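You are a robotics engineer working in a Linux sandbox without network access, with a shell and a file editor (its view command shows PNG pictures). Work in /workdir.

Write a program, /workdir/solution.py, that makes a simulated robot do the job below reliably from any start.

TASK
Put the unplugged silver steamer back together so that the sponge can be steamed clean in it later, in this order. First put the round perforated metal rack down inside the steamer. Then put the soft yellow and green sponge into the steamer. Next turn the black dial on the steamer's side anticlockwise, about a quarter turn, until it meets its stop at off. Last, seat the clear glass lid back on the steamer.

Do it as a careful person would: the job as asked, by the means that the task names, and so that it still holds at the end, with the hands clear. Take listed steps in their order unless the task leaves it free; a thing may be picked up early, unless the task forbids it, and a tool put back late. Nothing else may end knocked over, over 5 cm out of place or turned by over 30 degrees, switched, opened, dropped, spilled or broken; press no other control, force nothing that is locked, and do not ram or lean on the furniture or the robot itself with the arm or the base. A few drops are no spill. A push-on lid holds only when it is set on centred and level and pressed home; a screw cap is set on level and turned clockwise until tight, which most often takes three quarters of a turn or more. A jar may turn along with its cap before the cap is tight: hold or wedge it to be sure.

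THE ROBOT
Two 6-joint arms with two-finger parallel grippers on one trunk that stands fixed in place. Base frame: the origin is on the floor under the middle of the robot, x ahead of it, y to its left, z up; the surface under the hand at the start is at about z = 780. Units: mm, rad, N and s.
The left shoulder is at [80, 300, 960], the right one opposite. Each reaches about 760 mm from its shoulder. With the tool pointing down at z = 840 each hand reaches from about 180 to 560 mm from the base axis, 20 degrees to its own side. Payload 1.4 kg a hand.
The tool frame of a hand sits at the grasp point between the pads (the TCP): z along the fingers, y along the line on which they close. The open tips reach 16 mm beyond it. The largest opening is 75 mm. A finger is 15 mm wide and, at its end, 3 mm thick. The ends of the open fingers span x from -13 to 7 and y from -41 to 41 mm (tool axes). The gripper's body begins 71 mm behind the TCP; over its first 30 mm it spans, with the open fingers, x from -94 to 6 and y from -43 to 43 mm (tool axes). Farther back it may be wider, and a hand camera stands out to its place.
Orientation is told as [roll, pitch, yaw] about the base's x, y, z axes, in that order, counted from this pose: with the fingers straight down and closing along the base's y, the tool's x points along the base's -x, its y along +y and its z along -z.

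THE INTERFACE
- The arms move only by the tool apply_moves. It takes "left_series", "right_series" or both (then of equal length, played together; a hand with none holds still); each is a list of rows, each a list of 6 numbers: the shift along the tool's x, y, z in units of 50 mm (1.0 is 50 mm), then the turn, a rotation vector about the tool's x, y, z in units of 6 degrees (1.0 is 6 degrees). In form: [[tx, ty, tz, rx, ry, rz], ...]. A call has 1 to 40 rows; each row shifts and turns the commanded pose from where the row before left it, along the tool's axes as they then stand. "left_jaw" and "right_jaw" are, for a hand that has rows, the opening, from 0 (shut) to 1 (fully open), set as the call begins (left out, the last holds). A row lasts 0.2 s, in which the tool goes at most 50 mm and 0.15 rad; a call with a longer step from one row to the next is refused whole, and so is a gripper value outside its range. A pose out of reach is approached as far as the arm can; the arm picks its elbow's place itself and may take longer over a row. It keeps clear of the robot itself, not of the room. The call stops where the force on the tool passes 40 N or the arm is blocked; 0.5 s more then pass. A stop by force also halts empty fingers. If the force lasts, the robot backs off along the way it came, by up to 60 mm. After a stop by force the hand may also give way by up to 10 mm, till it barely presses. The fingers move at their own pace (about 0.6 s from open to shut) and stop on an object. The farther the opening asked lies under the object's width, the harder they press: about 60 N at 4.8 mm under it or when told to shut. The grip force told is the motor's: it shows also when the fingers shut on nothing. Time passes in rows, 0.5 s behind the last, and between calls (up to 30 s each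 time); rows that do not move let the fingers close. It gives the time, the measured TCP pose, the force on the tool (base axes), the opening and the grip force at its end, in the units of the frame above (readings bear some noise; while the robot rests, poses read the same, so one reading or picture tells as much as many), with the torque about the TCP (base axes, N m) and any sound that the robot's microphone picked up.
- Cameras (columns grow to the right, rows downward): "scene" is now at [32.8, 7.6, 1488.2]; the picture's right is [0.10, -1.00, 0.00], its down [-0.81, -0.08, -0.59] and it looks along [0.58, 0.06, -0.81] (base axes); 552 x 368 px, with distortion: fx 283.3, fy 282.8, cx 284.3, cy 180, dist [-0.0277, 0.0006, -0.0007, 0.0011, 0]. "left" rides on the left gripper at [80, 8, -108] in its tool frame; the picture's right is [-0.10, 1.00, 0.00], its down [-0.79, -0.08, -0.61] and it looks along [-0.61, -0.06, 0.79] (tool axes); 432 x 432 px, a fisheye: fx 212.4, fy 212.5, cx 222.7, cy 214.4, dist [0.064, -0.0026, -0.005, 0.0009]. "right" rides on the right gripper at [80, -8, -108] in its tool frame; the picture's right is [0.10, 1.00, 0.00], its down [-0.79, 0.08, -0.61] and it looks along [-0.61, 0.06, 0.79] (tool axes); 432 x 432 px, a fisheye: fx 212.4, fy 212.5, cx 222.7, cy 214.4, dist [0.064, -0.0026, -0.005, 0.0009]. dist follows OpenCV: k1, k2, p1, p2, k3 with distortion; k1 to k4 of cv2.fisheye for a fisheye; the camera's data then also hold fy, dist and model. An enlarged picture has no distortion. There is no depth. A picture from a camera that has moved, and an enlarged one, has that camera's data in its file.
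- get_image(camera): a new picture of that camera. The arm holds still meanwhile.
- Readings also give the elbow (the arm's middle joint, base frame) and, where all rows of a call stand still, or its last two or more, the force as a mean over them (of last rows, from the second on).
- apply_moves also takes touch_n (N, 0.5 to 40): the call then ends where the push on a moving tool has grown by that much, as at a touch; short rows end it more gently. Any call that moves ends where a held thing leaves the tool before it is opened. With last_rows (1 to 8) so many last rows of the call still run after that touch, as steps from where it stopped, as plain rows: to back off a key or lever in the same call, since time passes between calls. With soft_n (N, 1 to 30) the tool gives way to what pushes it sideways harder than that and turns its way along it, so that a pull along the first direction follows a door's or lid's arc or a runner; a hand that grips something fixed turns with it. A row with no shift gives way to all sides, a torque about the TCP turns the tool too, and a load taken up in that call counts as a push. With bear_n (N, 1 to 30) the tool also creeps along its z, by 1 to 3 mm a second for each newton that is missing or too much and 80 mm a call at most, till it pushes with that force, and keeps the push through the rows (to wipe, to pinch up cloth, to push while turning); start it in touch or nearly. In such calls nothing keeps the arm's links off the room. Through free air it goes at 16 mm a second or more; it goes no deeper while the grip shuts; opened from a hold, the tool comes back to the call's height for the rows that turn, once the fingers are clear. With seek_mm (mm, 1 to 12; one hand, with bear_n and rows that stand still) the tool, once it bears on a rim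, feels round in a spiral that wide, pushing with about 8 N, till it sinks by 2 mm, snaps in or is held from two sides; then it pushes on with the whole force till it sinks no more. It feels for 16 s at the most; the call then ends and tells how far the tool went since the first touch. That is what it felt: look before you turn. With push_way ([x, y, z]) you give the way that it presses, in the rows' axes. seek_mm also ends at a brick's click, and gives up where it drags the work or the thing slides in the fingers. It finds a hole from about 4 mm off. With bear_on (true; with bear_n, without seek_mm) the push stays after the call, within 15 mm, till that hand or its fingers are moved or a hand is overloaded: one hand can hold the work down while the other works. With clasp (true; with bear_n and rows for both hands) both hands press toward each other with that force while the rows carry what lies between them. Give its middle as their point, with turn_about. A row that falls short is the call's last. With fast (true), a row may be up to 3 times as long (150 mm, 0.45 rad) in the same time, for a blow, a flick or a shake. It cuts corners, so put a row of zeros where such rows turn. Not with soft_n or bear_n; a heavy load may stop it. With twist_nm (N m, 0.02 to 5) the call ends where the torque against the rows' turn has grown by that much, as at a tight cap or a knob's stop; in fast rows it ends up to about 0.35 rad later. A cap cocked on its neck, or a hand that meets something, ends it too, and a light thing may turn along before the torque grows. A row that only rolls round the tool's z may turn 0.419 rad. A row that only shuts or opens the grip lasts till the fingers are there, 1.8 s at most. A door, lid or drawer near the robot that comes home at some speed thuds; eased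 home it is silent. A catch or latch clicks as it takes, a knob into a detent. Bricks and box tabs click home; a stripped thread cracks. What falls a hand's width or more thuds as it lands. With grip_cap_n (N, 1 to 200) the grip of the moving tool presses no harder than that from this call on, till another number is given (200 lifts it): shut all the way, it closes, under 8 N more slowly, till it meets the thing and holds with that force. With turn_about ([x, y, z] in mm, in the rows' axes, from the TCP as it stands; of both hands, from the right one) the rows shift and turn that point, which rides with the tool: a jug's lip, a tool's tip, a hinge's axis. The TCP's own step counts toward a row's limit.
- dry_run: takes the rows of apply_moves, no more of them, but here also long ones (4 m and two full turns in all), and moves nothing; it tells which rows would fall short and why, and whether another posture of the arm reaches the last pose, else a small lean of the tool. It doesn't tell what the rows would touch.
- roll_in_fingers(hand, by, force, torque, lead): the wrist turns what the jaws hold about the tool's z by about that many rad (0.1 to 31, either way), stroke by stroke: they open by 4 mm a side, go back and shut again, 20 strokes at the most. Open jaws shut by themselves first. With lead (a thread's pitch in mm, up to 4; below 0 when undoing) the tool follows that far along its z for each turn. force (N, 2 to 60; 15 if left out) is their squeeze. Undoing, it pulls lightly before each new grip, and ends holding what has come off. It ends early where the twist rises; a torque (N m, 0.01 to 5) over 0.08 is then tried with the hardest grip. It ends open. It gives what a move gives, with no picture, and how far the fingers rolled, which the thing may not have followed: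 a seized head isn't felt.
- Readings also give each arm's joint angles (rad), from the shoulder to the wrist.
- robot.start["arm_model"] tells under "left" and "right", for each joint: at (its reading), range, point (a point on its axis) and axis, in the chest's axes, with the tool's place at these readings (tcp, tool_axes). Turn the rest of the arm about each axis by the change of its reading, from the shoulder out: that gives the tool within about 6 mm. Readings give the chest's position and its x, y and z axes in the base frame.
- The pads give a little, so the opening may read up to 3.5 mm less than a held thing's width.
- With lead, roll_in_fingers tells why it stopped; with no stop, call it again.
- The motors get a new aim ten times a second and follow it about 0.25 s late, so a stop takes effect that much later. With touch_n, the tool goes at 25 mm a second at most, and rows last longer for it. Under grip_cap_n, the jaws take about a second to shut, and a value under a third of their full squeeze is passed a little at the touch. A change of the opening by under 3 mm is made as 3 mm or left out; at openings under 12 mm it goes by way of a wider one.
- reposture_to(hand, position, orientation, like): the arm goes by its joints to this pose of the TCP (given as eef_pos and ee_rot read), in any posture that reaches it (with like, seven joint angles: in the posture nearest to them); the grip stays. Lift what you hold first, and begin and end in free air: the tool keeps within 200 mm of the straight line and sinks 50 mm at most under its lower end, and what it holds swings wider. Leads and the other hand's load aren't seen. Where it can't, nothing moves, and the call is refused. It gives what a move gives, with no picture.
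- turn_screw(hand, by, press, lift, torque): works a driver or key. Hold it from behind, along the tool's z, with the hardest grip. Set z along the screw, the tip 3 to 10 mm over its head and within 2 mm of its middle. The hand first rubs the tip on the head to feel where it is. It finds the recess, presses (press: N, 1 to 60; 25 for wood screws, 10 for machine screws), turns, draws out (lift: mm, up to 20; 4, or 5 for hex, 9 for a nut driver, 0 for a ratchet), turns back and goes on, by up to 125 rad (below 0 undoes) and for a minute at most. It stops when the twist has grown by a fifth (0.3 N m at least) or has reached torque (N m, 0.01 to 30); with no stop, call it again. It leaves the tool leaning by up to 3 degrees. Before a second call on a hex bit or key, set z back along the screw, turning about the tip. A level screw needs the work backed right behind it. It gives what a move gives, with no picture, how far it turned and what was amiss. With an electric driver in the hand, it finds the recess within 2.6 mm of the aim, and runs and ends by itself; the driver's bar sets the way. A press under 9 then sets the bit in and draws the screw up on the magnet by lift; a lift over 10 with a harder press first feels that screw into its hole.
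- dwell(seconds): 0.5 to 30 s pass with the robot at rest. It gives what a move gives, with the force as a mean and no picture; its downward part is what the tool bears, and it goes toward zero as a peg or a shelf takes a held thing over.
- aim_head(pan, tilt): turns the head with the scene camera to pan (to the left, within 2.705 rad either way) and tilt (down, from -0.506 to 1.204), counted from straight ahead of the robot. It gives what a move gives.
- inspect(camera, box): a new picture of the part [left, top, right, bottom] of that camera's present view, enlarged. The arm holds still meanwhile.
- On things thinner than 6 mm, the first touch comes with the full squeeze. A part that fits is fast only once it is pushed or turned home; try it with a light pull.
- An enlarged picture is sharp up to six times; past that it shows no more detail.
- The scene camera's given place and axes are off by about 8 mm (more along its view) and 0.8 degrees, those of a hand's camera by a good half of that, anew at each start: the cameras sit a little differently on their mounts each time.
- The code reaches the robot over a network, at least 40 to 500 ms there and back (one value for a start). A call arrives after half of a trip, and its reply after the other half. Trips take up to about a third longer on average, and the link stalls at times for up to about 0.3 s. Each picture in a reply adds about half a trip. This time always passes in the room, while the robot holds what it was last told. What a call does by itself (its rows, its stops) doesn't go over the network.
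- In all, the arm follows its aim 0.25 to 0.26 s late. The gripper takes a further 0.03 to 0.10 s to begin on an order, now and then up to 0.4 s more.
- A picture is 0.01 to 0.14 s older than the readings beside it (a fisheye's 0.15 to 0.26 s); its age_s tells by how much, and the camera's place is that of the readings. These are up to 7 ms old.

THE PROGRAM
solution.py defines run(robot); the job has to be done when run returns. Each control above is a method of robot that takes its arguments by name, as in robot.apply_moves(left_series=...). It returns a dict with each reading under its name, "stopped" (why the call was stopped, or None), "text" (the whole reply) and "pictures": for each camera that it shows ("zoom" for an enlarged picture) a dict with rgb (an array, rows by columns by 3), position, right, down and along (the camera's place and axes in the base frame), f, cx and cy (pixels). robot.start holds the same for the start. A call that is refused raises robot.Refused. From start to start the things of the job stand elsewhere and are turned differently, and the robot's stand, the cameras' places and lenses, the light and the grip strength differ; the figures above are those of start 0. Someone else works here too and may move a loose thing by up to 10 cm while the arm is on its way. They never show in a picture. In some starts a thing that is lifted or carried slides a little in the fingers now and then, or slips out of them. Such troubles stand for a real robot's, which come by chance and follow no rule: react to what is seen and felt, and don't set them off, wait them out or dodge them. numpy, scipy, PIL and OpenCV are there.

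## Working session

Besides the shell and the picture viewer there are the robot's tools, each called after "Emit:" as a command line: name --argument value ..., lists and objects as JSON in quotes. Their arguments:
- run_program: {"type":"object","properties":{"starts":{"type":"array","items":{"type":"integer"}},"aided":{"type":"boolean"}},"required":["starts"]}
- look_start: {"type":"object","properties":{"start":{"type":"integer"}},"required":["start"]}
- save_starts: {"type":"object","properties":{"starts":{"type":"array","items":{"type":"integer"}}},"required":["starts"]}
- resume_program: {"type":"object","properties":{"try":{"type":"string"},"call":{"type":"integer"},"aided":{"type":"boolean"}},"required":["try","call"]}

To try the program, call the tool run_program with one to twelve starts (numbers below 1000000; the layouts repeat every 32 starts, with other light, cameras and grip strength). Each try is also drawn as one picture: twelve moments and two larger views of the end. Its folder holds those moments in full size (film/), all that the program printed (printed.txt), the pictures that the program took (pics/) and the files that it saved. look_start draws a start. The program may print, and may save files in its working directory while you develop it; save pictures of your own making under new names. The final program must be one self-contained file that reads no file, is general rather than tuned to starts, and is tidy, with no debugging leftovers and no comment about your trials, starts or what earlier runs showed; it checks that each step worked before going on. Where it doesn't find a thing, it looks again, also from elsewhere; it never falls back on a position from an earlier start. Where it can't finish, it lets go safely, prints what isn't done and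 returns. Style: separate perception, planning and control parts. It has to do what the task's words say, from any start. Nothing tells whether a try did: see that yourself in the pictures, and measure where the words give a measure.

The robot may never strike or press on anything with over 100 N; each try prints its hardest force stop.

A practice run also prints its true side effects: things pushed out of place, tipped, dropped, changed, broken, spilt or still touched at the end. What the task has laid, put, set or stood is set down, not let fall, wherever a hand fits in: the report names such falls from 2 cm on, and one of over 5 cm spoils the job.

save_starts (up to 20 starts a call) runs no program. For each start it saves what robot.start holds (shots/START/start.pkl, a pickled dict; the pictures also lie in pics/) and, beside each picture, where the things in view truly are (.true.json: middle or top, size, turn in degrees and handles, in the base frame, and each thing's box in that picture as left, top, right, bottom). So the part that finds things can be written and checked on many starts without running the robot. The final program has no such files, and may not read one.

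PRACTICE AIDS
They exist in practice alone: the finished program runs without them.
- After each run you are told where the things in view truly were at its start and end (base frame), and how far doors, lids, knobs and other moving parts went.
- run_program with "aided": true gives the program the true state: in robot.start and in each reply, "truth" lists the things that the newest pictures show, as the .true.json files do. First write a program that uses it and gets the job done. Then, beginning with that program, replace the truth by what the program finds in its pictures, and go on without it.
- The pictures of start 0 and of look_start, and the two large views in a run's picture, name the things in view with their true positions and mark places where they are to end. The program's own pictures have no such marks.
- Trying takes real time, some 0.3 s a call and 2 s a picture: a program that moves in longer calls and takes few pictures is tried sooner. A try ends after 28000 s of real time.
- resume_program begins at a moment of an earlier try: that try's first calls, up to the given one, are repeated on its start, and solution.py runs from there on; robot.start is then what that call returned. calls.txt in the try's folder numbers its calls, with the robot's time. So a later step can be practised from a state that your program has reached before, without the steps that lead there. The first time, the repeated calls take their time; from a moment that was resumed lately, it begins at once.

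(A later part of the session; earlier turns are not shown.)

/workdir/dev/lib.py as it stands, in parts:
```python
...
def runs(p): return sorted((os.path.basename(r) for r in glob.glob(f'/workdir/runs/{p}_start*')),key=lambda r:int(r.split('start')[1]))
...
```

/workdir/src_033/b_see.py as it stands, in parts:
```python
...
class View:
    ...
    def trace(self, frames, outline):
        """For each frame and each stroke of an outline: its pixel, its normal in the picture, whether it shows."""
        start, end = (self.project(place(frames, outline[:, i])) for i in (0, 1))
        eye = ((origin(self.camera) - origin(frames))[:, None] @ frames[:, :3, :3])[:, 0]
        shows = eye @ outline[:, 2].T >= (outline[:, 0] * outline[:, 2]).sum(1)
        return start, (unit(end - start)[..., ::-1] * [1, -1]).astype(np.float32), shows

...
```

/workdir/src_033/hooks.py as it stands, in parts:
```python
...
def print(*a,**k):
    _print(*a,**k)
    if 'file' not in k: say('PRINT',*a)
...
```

```bash
cd /workdir/runs; f(){ grep -vE 'PLUG|TRUE (rack|sponge|dial)|measure<find ' $1/trace.txt | sed -E 's/<seat_lid//; s/<lower_lid//; s/<grasp_lid//; s/; the commanded.*//' | cut -c1-150; }; f 036_start52 | grep -B10 -A6 '!!'; echo; f 036_start77 | grep -B10 -A4 '!!'; cd ../dev; python - <<'E'
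from lib import *
import re
for r in runs('036'):
  S=None;hist=[]
  for l in open(f'/workdir/runs/{r}/trace.txt'):
    m=re.match(r'\s+TRUE (\w+) c (\[.*?\]).* t (\S+)',l)
    if m and m[1]=='steamer': S=np.array(eval(m[2]))
    if m and m[1]=='lid': lid=(np.array(eval(m[2])),m[3])
    m=re.match(r'\s+\d+ [lr] (jaw )?(bring_to|release|slide_lid|let_go|grip<slide)',l)
    if m:
        d=(lid[0]-S*[1,1,0]-[0,0,1045]).astype(int)
        if m[2]=='bring_to': hist=[]
        hist.append('%s %d,%d,%d t%s'%(m[2][:3],*d,lid[1]))
        if m[2]=='let_go': print(r[9:],' | '.join(hist));hist=[]
E
```

```text
  85 l go<reach_round_knob [ 553   74 1111][-52  25   0] lag [-2  0 -3] 0.4 sag [0 0 0 0 0 0] F [-3  1  0] op 70.4
    87 fit knob sight<reach_round_knob 0.52 [ 591.9   42.  1013.2] yaw -58 tilt 2.2 high -28 off [13.  3.  2.] [-1. -2. -5.]
  88 l reach_round_knob [ 558   68 1095][-54  26   0] lag [ 0  0 -1] 0.4 sag [0 0 0 0 0 0] F [-2 -1  0] op 70.4
    89 fit knob sight<reach_round_knob 0.51 [ 580.9   41.5 1012. ] yaw -50 tilt 1.1 high 167 off [2. 3. 1.] [0. 1. 3.]
  90 l reach_round_knob [ 581   35 1067][-53  25   0] lag [ 0  0 -3] 0.3 sag [0 0 0 0 0 0] F [-6  1 -1] op 70.4
  91 l settle<reach_round_knob [ 583   35 1067][-53  24   0] lag [-1  1 -3] 0.5 sag [0 0 0 0 0 0] F [1 0 3] op 70.4
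  92 l settle<reach_round_knob [ 580   35 1057][-54  25  -1] lag [1 0 7] 1.1 sag [0 0 1 0 0 0] F [-5  1 -2] op 70.4
  93 l settle<reach_round_knob [ 583   35 1067][-53  24   0] lag [-1  1 -2] 0.3 sag [0 0 0 0 0 0] F [ 2 -1  1] op 70.4
      TRUE steamer c [625.0, 10.0, 900.0] y -94.0 t 0
      TRUE lid c [-5550.0, -1649.0, -59975.0] y 57.0 t 2
   !! 94 stopped in row 3 (left hand): the force on the tool passed its limit at 40 N (the readings are from after the stop)
  94 l jaw grip [ 583   37 1067][-52  25   0] op 37.2
  95 l grip [ 582   35 1066][-53  24   0] lag [ 0  1 -1] 0.5 sag [0 0 0 0 0 0] F [ 2 -1  1] op 0.0
  96 l jaw grip [ 582   35 1066][-53  24   0] op 0.0
PRINT the fingers missed the lid
PRINT seated 1 1

    76 fit lid measure<find_lid_on_steamer 0.61 [ 440.1  -48.2 1011.8] yaw 167 tilt 0.2 high 153 off [-2. -0. -2.] [ 0.  0. 39.]
===== put_lid
    78 fit lid measure<find_lid_on_steamer 0.61 [ 440.1  -48.2 1011.8] yaw 168 tilt 0.2 high 152 off [-2. -0. -2.] [ 0.  0. 40.]
  79 l go<reach_round_knob [ 433   -5 1107][-78  25   0] lag [-2  1  2] 0.1 sag [0 0 0 0 0 0] F [-2  0 -1] op 70.3
    81 fit knob sight<reach_round_knob 0.61 [ 445.9  -48.1 1008.9] yaw -71 tilt 1.9 high 25 off [ 6.  0. -3.] [ 1. -2.  7.]
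  82 l reach_round_knob [ 436  -12 1093][-83  25   0] lag [0 0 1] 0.2 sag [0 0 0 0 0 0] F [-3  2 -2] op 70.3
    83 fit knob sight<reach_round_knob 0.58 [ 440.1  -47.4 1012.8] yaw -77 tilt 0.6 high -160 off [-0.  1.  1.] [-0.  0.  2.]
  84 l reach_round_knob [ 440  -51 1067][-86  25   0] lag [ 0 -1 -1] 0.2 sag [0 0 0 0 0 0] F [-1  3  1] op 70.3
  85 l jaw grip [ 441  -51 1065][-86  25   0] op 42.3
      TRUE lid c [443.0, -46.0, 1046.0] y -12.0 t 1
   !! 86 stopped in row 2 (left hand): the force on the tool passed its limit at 40 N (the readings are from after the stop)
  86 l lift [ 442  -51 1073][-86  24   1] lag [0 0 1] 0.2 sag [0 0 0 0 0 0] F [ 1 -1  1] op 42.3
PRINT a move fell short: stopped in row 2 (left hand): the force on the tool passed its limit at 40 N (the readings are from after the stop)
      TRUE lid c [443.0, -46.0, 1046.0] y -12.0 t 0
PRINT seated 1 1
35 bri 1,1,6 t1 | rel 1,1,4 t2 | gri 1,2,4 t2 | sli 1,1,4 t2 | sli 1,-1,0 t0 | rel 1,-1,0 t0 | let 1,-1,0 t0
35 bri -1,1,2 t1 | rel -1,1,0 t0 | let -1,1,0 t0
35 bri 0,-1,1 t0 | rel 0,-1,0 t0 | let 0,-1,0 t0
44 bri 3,-3,5 t1 | rel 3,-2,4 t2 | gri 3,-2,4 t2 | sli 3,-2,4 t2 | sli 1,-1,4 t2 | sli -1,0,0 t0 | rel -1,0,0 t0 | let -1,0,0 t0
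44 bri 1,-2,3 t1 | rel 1,-2,0 t0 | let 1,-2,0 t0
44 bri 4,0,6 t1 | rel 3,1,4 t2 | gri 4,1,4 t2 | sli 4,1,4 t2 | sli 2,2,4 t2 | sli -1,1,0 t0 | rel -1,1,0 t0 | let -1,1,0 t0
47 bri 1,0,1 t1 | rel 1,0,0 t0 | let 1,0,0 t0
47 bri 1,-1,0 t0 | rel 1,-1,0 t0 | let 1,-1,0 t0
47 bri -1,1,1 t1 | rel 0,1,0 t0 | let 0,1,0 t0
52 bri 2,1,6 t1 | rel 1,0,4 t2 | gri 2,1,4 t2 | sli 2,0,4 t2 | sli -1,0,0 t0 | rel -1,0,0 t0 | let -1,0,0 t0
52 bri 0,0,0 t0 | rel 0,0,0 t0 | let 0,0,0 t0
76 bri 3,-1,6 t1 | rel 2,0,4 t2 | gri 3,0,4 t2 | sli 3,0,4 t2 | sli 1,0,4 t2 | sli 0,2,0 t0 | rel 0,2,0 t0 | let 0,2,0 t0
76 bri 2,-1,1 t1 | rel 2,-1,0 t0 | let 2,-1,0 t0
76 bri 6,-1,5 t2 | rel 5,-1,4 t2 | gri 5,-1,4 t2 | sli 5,-1,4 t2 | sli 0,2,0 t0 | rel 0,2,0 t0 | let 0,2,0 t0
77 bri -3,-1,2 t1 | rel -2,-1,0 t0 | let -2,-1,0 t0
77 bri -3,0,2 t1 | rel -3,0,0 t0 | let -3,0,0 t0
78 bri 2,0,1 t0 | rel 2,0,0 t0 | let 2,0,0 t0
78 bri 1,0,2 t1 | rel 1,1,0 t0 | let 1,1,0 t0
78 bri 1,0,1 t0 | rel 1,0,0 t0 | let 1,0,0 t0
83 bri 0,1,1 t1 | rel 0,1,0 t0 | let 0,1,0 t0
83 bri 0,0,1 t0 | rel 0,0,0 t0 | let 0,0,0 t0
83 bri 4,-5,6 t1 | rel 4,-4,5 t3 | gri 4,-4,5 t3 | sli 4,-4,5 t3 | sli 1,-2,4 t2 | sli -3,1,0 t0 | rel -3,1,0 t0 | let -3,1,0 t0
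```

```bash
cd /workdir; ls; wc -l src/*.py; cat mk.sh; cat src/a_base.py
```

```text
dev
mk.sh
pics
runs
shots
solution.py
src
src_015
src_017
src_024
src_029
src_030
src_033
start0
  145 src/a_base.py
  156 src/b_see.py
  174 src/b_things.py
  241 src/c_plan.py
  215 src/c_steps.py
  297 src/d_hand.py
  599 src/e_job.py
   90 src/hooks.py
   32 src/x1.py
   16 src/x2.py
    4 src/x3.py
   12 src/x4.py
   10 src/x5.py
   21 src/x6.py
    7 src/x7.py
   13 src/x8.py
 2032 total
#!/bin/sh
cd /workdir/src; cat a_base.py b_see.py b_things.py c_plan.py c_steps.py d_hand.py e_job.py "$@" > ../solution.py; python -m pyflakes ../solution.py 2>/dev/null; python -c "import ast;ast.parse(open('../solution.py').read())"
"""Puts the steamer together: rack in, sponge in, dial to off, lid on.

Lengths are in mm, angles in rad. A frame is a 4 x 4 pose; most functions also take stacks of them.
The frames of the things:
  steamer  middle of the rim, x out through the dial, z up
  dial     middle of the face that bears the bar, z outward, x to the right and y up as one faces it
  rack     middle of the plate's top, x toward a leg, z up
  sponge   middle, x along its length, z through the green face
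  lid      middle of the rim's underside, z through the knob
"""
import contextlib
import math

import cv2
import numpy as np
from scipy.spatial.transform import Rotation

rad = math.radians
X, Y, Z = np.eye(3)

TABLE_Z = 780.0
TRUNK_FRONT, TRUNK_TOP = 150.0, 900.0
RIM_HEIGHT, RIM_INNER, RIM_OUTER = 240.0, 90.0, 107.0
POT_DEPTH = 185.0
DIAL = np.array([[0, 0, 1, 115.0], [1, 0, 0, 0], [0, 1, 0, -188.0], [0, 0, 0, 1]])
DIAL_OFF = math.pi / 2
RACK_RADIUS, RACK_HEIGHT = 80.0, 60.0
SPONGE_HALF = np.array([45.0, 30.0, 16.0])
LID_RADIUS, LID_SKIRT, KNOB_HEIGHT = 107.0, 6.5, 53.5
RESTING_Z = {'steamer': TABLE_Z + RIM_HEIGHT, 'rack': TABLE_Z + RACK_HEIGHT,
             'sponge': TABLE_Z + SPONGE_HALF[2], 'lid': TABLE_Z}
RADIUS = {'steamer': 135.0, 'rack': RACK_RADIUS, 'sponge': 55.0, 'lid': LID_RADIUS, 'dial': 20.0}
DEEP_REACH = 555.0


class Trouble(Exception):
    """A step could not be done."""


class Blocked(Trouble):
    """The robot ended a move because the tool stayed far from its command."""


# ---------------------------------------------------------------- geometry

def norm(v):
    return np.linalg.norm(v, axis=-1)


def unit(v):
    return np.asarray(v, float) / (norm(v)[..., None] + 1e-12)


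def heading(angle):
    return np.stack([np.cos(angle), np.sin(angle), np.zeros_like(angle, float)], -1)


def azimuth(v):
    return np.arctan2(v[..., 1], v[..., 0])


def wrap(angle, period=2 * math.pi):
    return (angle + period / 2) % period - period / 2


def rotation(vector):
    return Rotation.from_rotvec(np.array(vector, float)).as_matrix()


def frame(position=(0, 0, 0), axes=np.eye(3)):
    T = np.zeros(np.broadcast_shapes(np.shape(position)[:-1], np.shape(axes)[:-2]) + (4, 4))
    T[..., :3, :3], T[..., :3, 3], T[..., 3, 3] = axes, position, 1
    return T


def origin(T):
    return T[..., :3, 3]


def axis(T, index):
    return T[..., :3, index]


def tilt(T):
    return np.arccos(np.clip(T[..., 2, 2], -1, 1))


def place(T, points):
    return points @ np.swapaxes(T[..., :3, :3], -1, -2) + T[..., None, :3, 3]


def apart(A, B):
    """The level distance between two frames."""
    return norm(origin(A - B)[..., :2])


def moved(T, shift=(0, 0, 0), turn=(0, 0, 0)):
    """The frame shifted, and turned about its own origin, both in base axes."""
    return frame(origin(T) + shift, rotation(turn) @ T[..., :3, :3])


def turn_between(A, B):
    return Rotation.from_matrix(B[..., :3, :3] @ np.swapaxes(A[..., :3, :3], -1, -2)).as_rotvec()


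def spin(angle):
    return frame(axes=rotation(np.multiply.outer(angle, Z)))


def turns_about_z(period, count):
    return spin(period * (np.arange(count) - count // 2) / count)


def tool_axes(bearing, dip, roll=0.0):
    """Fingers along a bearing, dipping below level; at roll 0 the hand camera hangs underneath."""
    z = heading(bearing) * math.cos(dip) - Z * math.sin(dip)
    y = heading(bearing + math.pi / 2)
    return np.c_[np.cross(y, z), y, z] @ rotation(Z * roll)


def columns(*parts):
    return np.column_stack(parts)


def outside(value, low, high):
    return value - np.clip(value, low, high)


def search(score, start, spread, rounds=12, count=200):
    """Climbs a batched score by the cross-entropy method; returns the best parameters and their score."""
    random = np.random.default_rng(0)
    mean, scale = np.array(start, float), np.array(spread, float)
    best, shape = mean, np.eye(len(mean))
    for _ in range(rounds):
        steps = random.standard_normal((count, len(mean))) @ np.linalg.cholesky(shape).T
        trials = np.vstack([best, mean, mean + steps * scale])
        values = score(trials)
        order = np.argsort(-values)
        best, value = trials[order[0]], values[order[0]]
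        elite = trials[order[:count // 8]]
        offsets = (elite - mean) / np.maximum(scale, 1e-9)
        shape = 0.3 * shape + 0.7 * offsets.T @ offsets / len(elite) + 1e-9 * np.eye(len(mean))
        mean = elite.mean(0)
    return best, float(value)
```

```bash
cd /workdir; cat src/e_job.py
```

```text
# ---------------------------------------------------------------- the job

class Job:
    """The steps of the job. Each looks how things stand and does what is missing, so it can be taken up again."""

    def __init__(self, robot):
        self.link = Link(robot)
        self.hands = Hand(self.link, 'left'), Hand(self.link, 'right')
        self.eyes, self.things, self.steamer_home = Eyes(self.link), {}, None

    # ------------------------------------------------------------ shared moves

    def planner(self, hand, opening=None, without=None, margin=0.0):
        opening = hand.read('opening') if opening is None else opening
        return Planner(hand.arm, self.things, opening, hand.load, without, margin)

    def go(self, hand, q, jaw=None):
        """Moves through free air to a posture."""
        if hand.load is None:
            hand.sag = np.zeros(6)
        route = self.planner(hand, max(jaw or 0, hand.read('opening'))).route(hand.goal, q)
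        hand.follow(route, 40.0 if hand.load is None else 25.0, jaw)

    def rest(self, hand):
        hand.leave()
        hand.synchronise()
        hand.arm.forget_bias()
        home = plan_rest(hand.arm)
        if norm(hand.goal - home) > 0.01:
            self.go(hand, home)

    def note(self, name, T):
        before = axis(self.things[name], 0) if name in self.things else [-1, -0.4, 0]
        self.things[name] = upright(T, RESTING_Z[name])
        if name == 'steamer':
            self.things[name] = self.things[name] @ spin(math.pi * (axis(T, 0) @ before < 0))
            self.things['dial'] = self.things[name] @ DIAL

    def find(self, name):
        """Looks for a thing on the table; returns its frame, or None."""
        T = self.eyes.find(name)
        if T is not None:
            self.note(name, T)
            return self.things[name]
        if name == 'steamer':
            raise Trouble('the steamer is not to be seen')
        self.things.pop(name, None)
        return None

    def recheck(self, name):
        """Makes sure that nobody has moved a thing while the arm came near."""
        T = self.eyes.shifted(name, self.things[name])
        if T is not None:
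            self.note(name, T)
            raise Trouble(f'the {name} has been moved')

    def check_steamer(self, hand):
        """Sets the arm's bias by the steamer's rim."""
        self.eyes.sight(hand, 'steamer', self.things['steamer'])

    def take(self, hand, name, hold):
        """Notes a thing as the hand's load, if the fingers have closed on it."""
        if not hand.holds(name):
            raise Trouble(f'the fingers missed the {name}')
        hand.load, hand.source = (name, hold), (self.things.pop(name), hand.goal, hand.way_back)
        hand.way_back = []

    def lift(self, hand):
        """Raises the load straight up; the command learns its weight on the way."""
        for part in (45, 35):
            hand.follow(hand.line(Z * part), 15.0)
            hand.trim()
        if not hand.holds(hand.load[0]):
            raise Trouble(f'the {hand.load[0]} has slipped out of the fingers')

    def weigh(self, hand, reach, lean, depth, turned=False):
        """Measures the load with the scene camera and returns its frame. What the arm's bias can't explain has slid."""
        name, hold = hand.load
        T = self.eyes.measure(f'held {name}', hand.tool() @ hold, reach, lean, depth, turned)
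        if T is None:
            raise Trouble(f'the {name} is not to be seen in the fingers')
        shift = hand.arm.bias_shift + origin(T - hand.tool() @ hold)
        hand.arm.bias_shift = unit(shift) * min(norm(shift), 20)
        hand.load = name, np.linalg.inv(hand.tool()) @ T
        return T

    def nearest_hand(self, name):
        return min(self.hands, key=lambda hand: hand.arm.reach(self.things[name]))

    def put_back(self, hand):
        """Sets the load down just as it was taken up."""
        name, (thing, grasp, way_back) = hand.load[0], hand.source
        hand.leave()
        hand.synchronise()
        hand.settle(6.0, 1)
        path = Planner(hand.arm, {}, 15).line(grasp, Z * 80)[0][::-1] + [grasp]
        self.go(hand, path[0])
        hand.settle(4.0, 2)
        hand.enter(path[1:], 10.0)
        hand.sag = np.zeros(6)
        hand.follow([grasp], 6.0)
        self.things[name], hand.way_back = thing, way_back

    def plan_way_in(self, plan, hand, opening, before=None):
        path, misfit = plan(self.planner(hand, opening), None if before is None else before[-1])
        if misfit > OUT_OF_REACH:
            raise Trouble(f'the {hand.name} hand does not reach into the steamer')
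        return path

    def prepare(self):
        """Swings the arms out of the view, calibrates the cameras and finds the things."""
        for hand in self.hands:
            self.eyes.calibrate(hand, self.link.robot.start['pictures'][hand.name])
        for hand in self.hands:
            hand.follow(self.planner(hand).line(hand.goal, Z * 90)[0])
            self.rest(hand)
        rack = self.eyes.find('rack')
        if rack is not None:
            self.eyes.level_by(rack)
        for name in ('sponge', 'lid'):
            self.find(name)

    def recover(self):
        """Brings both hands clear of the work; what they still hold goes back to where it was taken from."""
        for hand in self.hands:
            if hand.load is not None and hand.holds(hand.load[0]):
                self.put_back(hand)
            if hand.unclasp is not None:
                hand.let_go(hand.unclasp)
            self.rest(hand)

    def clear_away(self):
        self.recover()
        self.return_steamer()

    # ------------------------------------------------------------ the steamer

    def draw_steamer_near(self):
        """Carries the steamer nearer if it stands too far off for the hands to reach down into it."""
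        arms = [hand.arm for hand in self.hands]
        steamer = self.find('steamer')
        if max(arm.reach(steamer) for arm in arms) > DEEP_REACH:
            target = plan_steamer_place(arms, self.things)
            if apart(target, steamer) > 15:
                self.carry_steamer(target)

    def return_steamer(self):
        """Carries the steamer back to where it stood."""
        def is_home(steamer):
            return apart(steamer, self.steamer_home) < 36 and norm(turn_between(steamer, self.steamer_home)) < rad(15)

        if self.steamer_home is not None and not is_home(self.find('steamer')):
            self.carry_steamer(self.steamer_home)
            if not is_home(self.things['steamer']):
                raise Trouble('the steamer is not back in its place')

    def between_hands(self):
        return np.mean([origin(hand.tool()) for hand in self.hands], 0)

    def shift_both(self, shift, turn=0.0, pace=8.0):
        """Moves both hands as one, turning them about the point between them."""
        middle = self.between_hands()
        paths = {hand: hand.line(shift + np.cross(Z * turn, origin(hand.tool()) - middle), turn) for hand in self.hands}
        self.link.play({hand: hand.rows_along(path, pace) for hand, path in paths.items()})

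    def grasp_rim(self, target):
        """Takes the steamer by both sides of its rim, so that the hands can bring it to a frame."""
        steamer = self.things['steamer']
        far = max(steamer, target, key=lambda T: origin(T)[0])
        bearing = np.mean([hand.arm.bearing(origin(far)) for hand in self.hands])

        def approach(hand, seeds):
            way = heading(bearing + hand.arm.side * math.pi / 2)
            return plan_rim_approach(self.planner(hand, 52, 'steamer'), steamer, far, way, seeds)

        for hand in self.hands:
            self.go(hand, approach(hand, hand.arm.seeds(origin(steamer), 6, 0.0, 0.4))[0], jaw=52)
            self.check_steamer(hand)
        self.recheck('steamer')
        for hand in self.hands:
            path = approach(hand, hand.goal)
            hand.enter(path[:-2], 20.0)
            hand.settle(4.0, 2)
            hand.unclasp = 52
            hand.enter(path[-2:], 10.0)
            hand.settle(4.0, 2)
        for hand in self.hands:
            hand.grip(200)
            if not hand.holds('steamer'):
                raise Trouble("the fingers missed the steamer's rim")

    def carry_steamer(self, target):
        """Carries the steamer to a frame with both hands, just clear of the table."""
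        self.grasp_rim(target)
        start, grasp = self.things['steamer'], self.between_hands()
        if self.steamer_home is None:
            self.steamer_home = start
        shift, turn = origin(target - start), wrap(turn_between(start, target)[2], math.pi)
        stages = math.ceil(max(norm(shift), 200 * abs(turn), 1) / 30)
        for hand in self.hands:
            hand.goal = hand.posture()
            hand.bear(4.0)
        try:
            for stage in [(Z * 16, 0.0)] + [(shift / stages, turn / stages)] * stages:
                self.shift_both(*stage)
                self.bear_steamer()
            self.shift_both((shift + grasp - self.between_hands()) * [1, 1, 0])
        finally:
            self.note('steamer', moved(start, self.between_hands() - grasp))
            self.release_rim()
        self.find('steamer')

    def bear_steamer(self):
        """Shares the steamer's weight out so that both hands are at their height."""
        for _ in range(4):
            if not all(hand.holds('steamer') for hand in self.hands):
                raise Trouble("the steamer's rim has slipped out of the fingers")
            before = np.array([hand.burden for hand in self.hands])
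            for hand in self.hands:
                hand.bear(hand.burden, hand.lag()[0][2])
            if np.abs(before - [hand.burden for hand in self.hands]).max() < 0.5:
                return
            self.shift_both(0 * Z)

    def release_rim(self):
        """Sets the steamer down and draws both hands clear of it."""
        for hand in self.hands:
            hand.sag = np.zeros(6)
        self.shift_both(-16 * Z, pace=5.0)
        for hand in self.hands:
            hand.goal = hand.posture()
            hand.way_back = hand.line(Z * 35 - 70 * axis(hand.tool(), 2))
        self.shift_both(0 * Z, pace=5.0)
        for hand in self.hands:
            hand.let_go(52)
            hand.leave()
        for hand in self.hands:
            self.rest(hand)

    # ------------------------------------------------------------ the rack

    def put_rack(self):
        self.draw_steamer_near()
        if self.find('rack') is not None:
            hand = self.nearest_hand('rack')
            self.pick_rack(hand)
            self.lower_rack(hand)
        self.level_rack()

    def stand_off_rack(self, hand, rack):
        """Brings the open fingers before the plate's edge; returns the rack's frame by the nearest leg, and the hold."""
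        planner = self.planner(hand, 40, 'rack')
        rack, hold, grasp = plan_rack_grasp(planner, rack)
        self.go(hand, self.planner(hand, 40).posture(pinch_goal(rack, hold, RACK_STAND_OFF, 70), grasp)[0], jaw=40)
        self.recheck('rack')
        self.eyes.sight(hand, 'rack', rack)
        hand.enter(plan_rack_approach(planner, rack, hold, hand.goal)[:1], 20.0)
        hand.settle()
        return rack, hold

    def pick_rack(self, hand):
        rack = self.things['rack']
        for _ in range(2):
            rack, hold = self.stand_off_rack(hand, rack)
            view, other = self.eyes.hand_view(hand, origin(rack) - Z * 25, 75), rack @ spin(math.pi / 3)
            if legs_shown(view, rack) >= legs_shown(view, other):
                break
            rack = other
            hand.leave()
        else:
            raise Trouble("the rack's legs are not to be made out")
        self.recheck('rack')
        planner = self.planner(hand, 40, 'rack')
        hand.unclasp = 40
        hand.enter(plan_rack_approach(planner, rack, hold, hand.goal)[1:])
        hand.settle()
        dip = -axis(hand.tool(), 2)[2]
        hand.follow(planner.line(hand.goal, Z * (2 + 70 * dip))[0], 3.0, jaw=0, grip_cap_n=200)
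        hand.grip(200)
        self.take(hand, 'rack', hold)
        self.lift(hand)

    def lower_rack(self, hand):
        hand.arm.forget_bias()
        path = self.plan_way_in(plan_rack_entry, hand, 3)
        self.go(hand, path[0])
        self.recheck('steamer')
        for reach in (30.0, 10.0):
            hand.settle(4.0)
            self.weigh(hand, reach, 0.15, reach, turned=True)
            path = self.plan_way_in(plan_rack_entry, hand, 3, path)
            hand.follow(path[:1], 15.0)
        hand.lower(path[1:], 12.0)
        hand.trim()
        hand.follow(self.planner(hand, without='steamer').line(hand.goal, -Z * 8)[0], 6.0)
        hand.let_go(14)
        hand.set_jaw(28)
        hand.leave(12.0)
        self.rest(hand)

    def look_inside(self, hand):
        """Looks into the steamer from above; returns the view, placed by the rim."""
        rim = origin(self.things['steamer'])
        self.go(hand, plan_look(self.planner(hand, 0, margin=25.0), rim - Z * 70, rim + Z * 190), jaw=0)
        self.check_steamer(hand)
        return self.eyes.hand_view(hand, rim - Z * 90, 125)

    def find_rack_inside(self, hand, before=None):
        """The rack's frame in the steamer, its x along the leg that stands highest."""
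        T, support = rack_inside(self.look_inside(hand), self.things['steamer'])
        if support < 0.3:
            raise Trouble('the rack is not to be seen in the steamer')
        frames = T @ turns_about_z(2 * math.pi, 6)
        if before is not None and tilt(T) < rad(35):
            frames = frames[np.argmax(axis(frames, 0) @ axis(before, 0))] @ turns_about_z(2 * math.pi, 3)
        return frames[np.argmax(axis(frames, 0)[:, 2])]

    def level_rack(self):
        """Presses the leaning rack down onto its feet with the shut fingers."""
        hand, other = self.hands
        rack = self.find_rack_inside(hand)
        for attempt in range(4):
            if tilt(rack) < rad(6):
                break
            path, short = plan_rack_press(self.planner(hand, 0), rack)
            if short > 3 and plan_rack_press(self.planner(other, 0), rack)[1] < short - 8:
                self.rest(hand)
                hand, other, rack = other, hand, self.find_rack_inside(other, rack)
                path = plan_rack_press(self.planner(hand, 0), rack)[0]
            self.go(hand, path[0], jaw=0)
            with contextlib.suppress(Trouble):
                self.check_steamer(hand)
                path = plan_rack_press(self.planner(hand, 0), rack)[0]
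            hand.enter(path[:5], 20.0)
            hand.trim()
            hand.enter(path[5:], 8.0)
            for _ in range(1 + attempt):
                hand.trim()
                hand.follow(hand.line(-Z * 3, stiffness=10.0), 6.0)
            hand.sag = np.zeros(6)
            hand.leave()
            rack = self.find_rack_inside(hand, rack)
        self.rest(hand)
        if tilt(rack) > rad(10):
            print(f'Not done: the rack still leans by {math.degrees(tilt(rack)):.0f} degrees in the steamer.')

    # ------------------------------------------------------------ the sponge

    def put_sponge(self):
        self.draw_steamer_near()
        steamer = self.things['steamer']
        hand = min(self.hands, key=lambda hand: hand.arm.reach(steamer))
        if self.find('sponge') is not None:
            hand = self.nearest_hand('sponge')
            bias = self.bias_over_steamer(hand)
            self.pick_sponge(hand)
            hand.arm.bias_shift, hand.arm.bias_turn = bias
            self.lower_sponge(hand)
        inside = sponge_inside(self.look_inside(hand), steamer)
        self.rest(hand)
        if inside < 0.3:
            raise Trouble('the sponge is not to be seen in the steamer')

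    def bias_over_steamer(self, hand):
        """The arm's bias where it will take the sponge in; measured beforehand, since the sponge hides the rim."""
        rim, load = origin(self.things['steamer']), ('sponge', sponge_hold(rad(88)))
        hover = plan_sponge_entry(Planner(hand.arm, self.things, 68, load))[0][0]
        eye = rim + Z * 200 - 130 * heading(hand.arm.bearing(rim))
        self.go(hand, plan_look(self.planner(hand, 75, margin=25.0), rim - Z * 30, eye, hover), jaw=75)
        self.check_steamer(hand)
        return hand.arm.bias_shift, hand.arm.bias_turn

    def pick_sponge(self, hand):
        sponge, choices = self.things['sponge'], []
        for hold in (sponge_hold(rad(dip)) for dip in (70, 82, 94)):
            cost = 2 * plan_sponge_entry(Planner(hand.arm, {'steamer': self.things['steamer']}, 68, ('sponge', hold)))[1]
            choices += [(end, hold, cost) for end in sponge @ turns_about_z(2 * math.pi, 2)]
        choices.sort(key=lambda choice: choice[2])
        goals = [(pose_goal(end @ np.linalg.inv(hold)), cost) for end, hold, cost in choices]
        planner = self.planner(hand, 75, 'sponge')
        index, _, ready = plan_grasp(planner, goals, hand.arm.seeds(origin(sponge), 8), 0, 80)
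        sponge, hold, _ = choices[index]

        def above(*lifts):
            return planner.track([pose_goal(moved(sponge @ np.linalg.inv(hold), Z * lift)) for lift in lifts], hand.goal)[0]

        self.go(hand, ready, jaw=75)
        self.recheck('sponge')
        self.eyes.sight(hand, 'sponge', sponge)
        hand.enter(above(60, 38), 20.0)
        hand.settle()
        self.eyes.sight(hand, 'sponge', sponge, 15.0)
        hand.follow(above(33), 10.0)
        hand.settle()
        hand.unclasp = 75
        hand.enter(above(15, 0), 10.0)
        hand.settle(3.0, 1)
        hand.grip(15)
        self.take(hand, 'sponge', hold)
        self.lift(hand)

    def lower_sponge(self, hand):
        path = self.plan_way_in(plan_sponge_entry, hand, 68)
        self.go(hand, path[0])
        self.recheck('steamer')
        hand.settle(4.0)
        T, support = SHAPES['sponge'].measure(self.eyes.hand_view(hand), hand.tool() @ hand.load[1], 15.0, 0.25, 8.0)
        if support > 0.35:
            hand.load = 'sponge', np.linalg.inv(hand.tool()) @ T
        path = self.plan_way_in(plan_sponge_entry, hand, 68, path)
        hand.follow(path[:1], 15.0)
        hand.lower(path[1:], 15.0)
        hand.trim()
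        hand.follow(hand.line(-Z * 9, stiffness=20.0), 6.0)
        hand.let_go(68)
        hand.leave(15.0)

    # ------------------------------------------------------------ the dial

    def read_dial(self, hand):
        """Looks at the dial from the front; returns the turn of its pointer."""
        dial = self.things['dial']
        eye = origin(dial) + axis(dial, 2) * 190 + Z * 70
        self.go(hand, plan_look(self.planner(hand, 27, margin=20.0), origin(dial), eye), jaw=27)
        turn, support = dial_turn(self.eyes.hand_view(hand, origin(dial), 75), dial)
        if support < 0.4:
            if axis(dial, 2)[0] > -0.5:
                self.things['steamer'] = self.things['steamer'] @ spin(math.pi)
            raise Trouble(f'the {hand.name} hand does not see the dial on this side')
        return max(turn, 0.0)

    def turn_dial(self):
        self.find('steamer')
        hand = min(self.hands, key=lambda hand: plan_dial(self.planner(hand, 27, 'dial'), self.things['dial'], 0.0)[2])
        for slack in (4, 4, 12, 12):
            turn = self.read_dial(hand)
            if turn > DIAL_OFF - rad(slack):
                return self.rest(hand)
            self.twist(hand, turn)
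        raise Trouble('the dial does not go to its stop')

    def twist(self, hand, turn):
        """Takes the dial by its bar, which stands at a turn, and turns it against the stop."""
        dial, planner = self.things['dial'], self.planner(hand, 27, 'dial')
        away = axis(dial, 2) * 15 + Z * 35
        self.go(hand, planner.line(plan_dial(planner, dial, turn)[0][0], away)[0][-1])
        self.recheck('steamer')
        for stage, reach in enumerate((35.0, 10.0)):
            self.eyes.sight(hand, 'dial', dial @ spin(turn), reach)
            entry, turning, _ = plan_dial(planner, dial, turn)
            hand.enter(entry[stage:stage + 1])
            hand.settle()
        hand.unclasp = 27
        hand.enter(entry[2:], 8.0)
        hand.settle(2.5, 1)
        hand.grip(30)
        if hand.read('opening') > Hand.GRIPS['dial'][1]:  # a finger has caught the hub behind the bar
            hand.follow(hand.line(axis(dial, 2) * 5), 3.0, jaw=27)
            hand.grip(30)
        if not hand.holds('dial'):
            raise Trouble("the fingers missed the dial's bar")
        with contextlib.suppress(Trouble):
            hand.follow(turning[1:], 15.0)
            hand.follow(turning[-2:-1], 15.0)
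        hand.way_back = planner.line(hand.goal, axis(dial, 2) * 30 + Z * 8)[0]
        hand.way_back += planner.line(hand.way_back[-1], away)[0]
        hand.let_go(27)
        hand.leave(15.0)

    # ------------------------------------------------------------ the lid

    def seat(self):
        return moved(self.things['steamer'], -Z * LID_SKIRT)

    def is_seated(self, lid):
        return tilt(lid) < rad(1.1) and origin(lid - self.seat())[2] < 5

    def find_lid_on_steamer(self):
        self.eyes.survey(self.eyes.GAZES[0])
        lid = self.eyes.measure('lid', self.seat(), lean=0.08, turned=True)
        if lid is None:
            raise Trouble('the lid is not to be seen')
        self.things['lid'] = lid
        return lid

    def put_lid(self):
        on_table = self.find('lid') is not None
        if on_table:
            self.find('steamer')
        elif self.is_seated(self.find_lid_on_steamer()):
            return
        self.seat_lid(self.nearest_hand('lid'), on_table)
        if not self.is_seated(self.find_lid_on_steamer()):
            raise Trouble('the lid is not down on its seat')

    def seat_lid(self, hand, on_table):
        """Carries the lid to its seat. One that lies on the rim is slid there, unless its edge has dipped in."""
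        lid = self.things['lid']
        self.reach_round_knob(hand)
        if on_table or tilt(lid) > rad(3.8):
            hand.grip(200)
            self.take(hand, 'lid', np.linalg.inv(hand.tool()) @ lid)
            self.lift(hand)
            lid = self.lower_lid(hand)
        self.slide_lid_home(hand, lid)
        hand.way_back = hand.line(Z * 25 - 60 * axis(hand.tool(), 2))
        hand.let_go(70)
        hand.leave(15.0)
        self.rest(hand)

    def reach_round_knob(self, hand):
        lid, goals = self.things['lid'], []
        for dip in np.radians([25, 32, 39, 46, 53]):
            hold = np.linalg.inv(frame(Z * KNOB_HEIGHT, tool_axes(0.0, dip)))
            misfit = plan_lid_hover(Planner(hand.arm, {'steamer': self.things['steamer']}, 45), hold)[1]
            goals.append((knob_goal(lid, dip), 2 * misfit + 10 * abs(dip - rad(36))))
        planner = self.planner(hand, 70, 'lid')
        index, _, ready = plan_grasp(planner, goals, hand.arm.seeds(origin(lid), 8, 0.0, 0.5), 55, 20)

        def approach():
            grasp = planner.posture(goals[index][0], hand.goal, near=hand.goal)[0]
            return planner.line(grasp, Z * 10 - 45 * axis(hand.arm.tool(grasp), 2))[0][::-1] + [grasp]

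        self.go(hand, ready, jaw=70)
        self.recheck('lid')
        facing = lid @ spin(azimuth(axis(np.linalg.inv(lid) @ hand.tool(), 2)))
        self.eyes.sight(hand, 'knob', facing)
        hand.enter(approach()[:1])
        hand.settle()
        self.eyes.sight(hand, 'knob', facing, 12.0)
        hand.unclasp = 70
        hand.enter(approach())
        hand.settle()

    def lower_lid(self, hand):
        """Carries the lid over the steamer and sets it down on the rim; returns its frame."""
        hand.arm.forget_bias()
        hover = plan_lid_hover(self.planner(hand), hand.load[1])[0]
        hand.follow(hand.line(Z * origin(hand.arm.tool(hover) - hand.tool())[2]), 25.0)
        hand.settle(6.0, 1)
        self.go(hand, hover)
        self.recheck('steamer')
        free, home = Planner(hand.arm, {}, 45), origin(self.seat()) - X * LID_OVERSHOOT

        def bring_to(point, pace=6.0):
            q = free.posture(held(hand.load[1], level_goal(point)), hand.goal, near=hand.goal)[0]
            if tilt(hand.arm.tool(q) @ hand.load[1]) > rad(9):
                raise Trouble('the hand cannot hold the lid level over the steamer')
            hand.enter([q], pace)

        for lift, reach, lean, depth in ((45, 28.0, 0.14, 22.0), (18, 12.0, 0.1, 25.0), (12, 8.0, 0.06, 4.0)):
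            hand.settle(5.0, 2)
            self.weigh(hand, reach, lean, depth, turned=lift > 40)
            bring_to(home + Z * lift, max(6.0, lift / 4))
        hand.settle(2.0, 2)
        with contextlib.suppress(Trouble):
            bring_to(home - Z * 2)
        lid = hand.tool() @ hand.load[1]
        self.things['lid'] = moved(self.seat(), turn=Z * turn_between(self.seat(), lid)[2])
        hand.release(70)
        return self.things['lid']

    def slide_lid_home(self, hand, lid):
        """A lid whose skirt rides on the rim leans; it is drawn toward its low side till it drops in or sticks."""
        for _ in range(7):
            lid = self.eyes.measure('held lid', lid, 8.0, 0.06, 4.0)
            if lid is None or self.is_seated(lid) or norm(hand.lag()[0][:2]) > 8:
                break
            if not hand.holds('lid'):
                hand.grip(15)
            hand.follow(hand.line(4 * unit(axis(lid, 2) * [1, 1, 0])), 3.0)
        if hand.holds('lid'):
            hand.release(70)


def attempt(step, recover=None, tries=9):
    """Runs a step; after a trouble it recovers and takes the step up again. Returns whether it got done."""
    for number in range(tries):
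        try:
            if number and recover:
                recover()
            step()
            return True
        except Trouble as trouble:
            print(f'{step.__name__}: {trouble}')
    return False


def run(robot):
    job = Job(robot)
    steps = {'find the things': job.prepare, 'put the rack in': job.put_rack, 'put the sponge in': job.put_sponge,
             'put the steamer back': job.return_steamer, 'turn the dial off': job.turn_dial, 'seat the lid': job.put_lid}
    for index, step in enumerate(steps.values()):
        if not attempt(step, job.recover):
            attempt(job.clear_away, tries=3)
            print('Not done:', ', '.join(list(steps)[index:]) + '.')
            return
```

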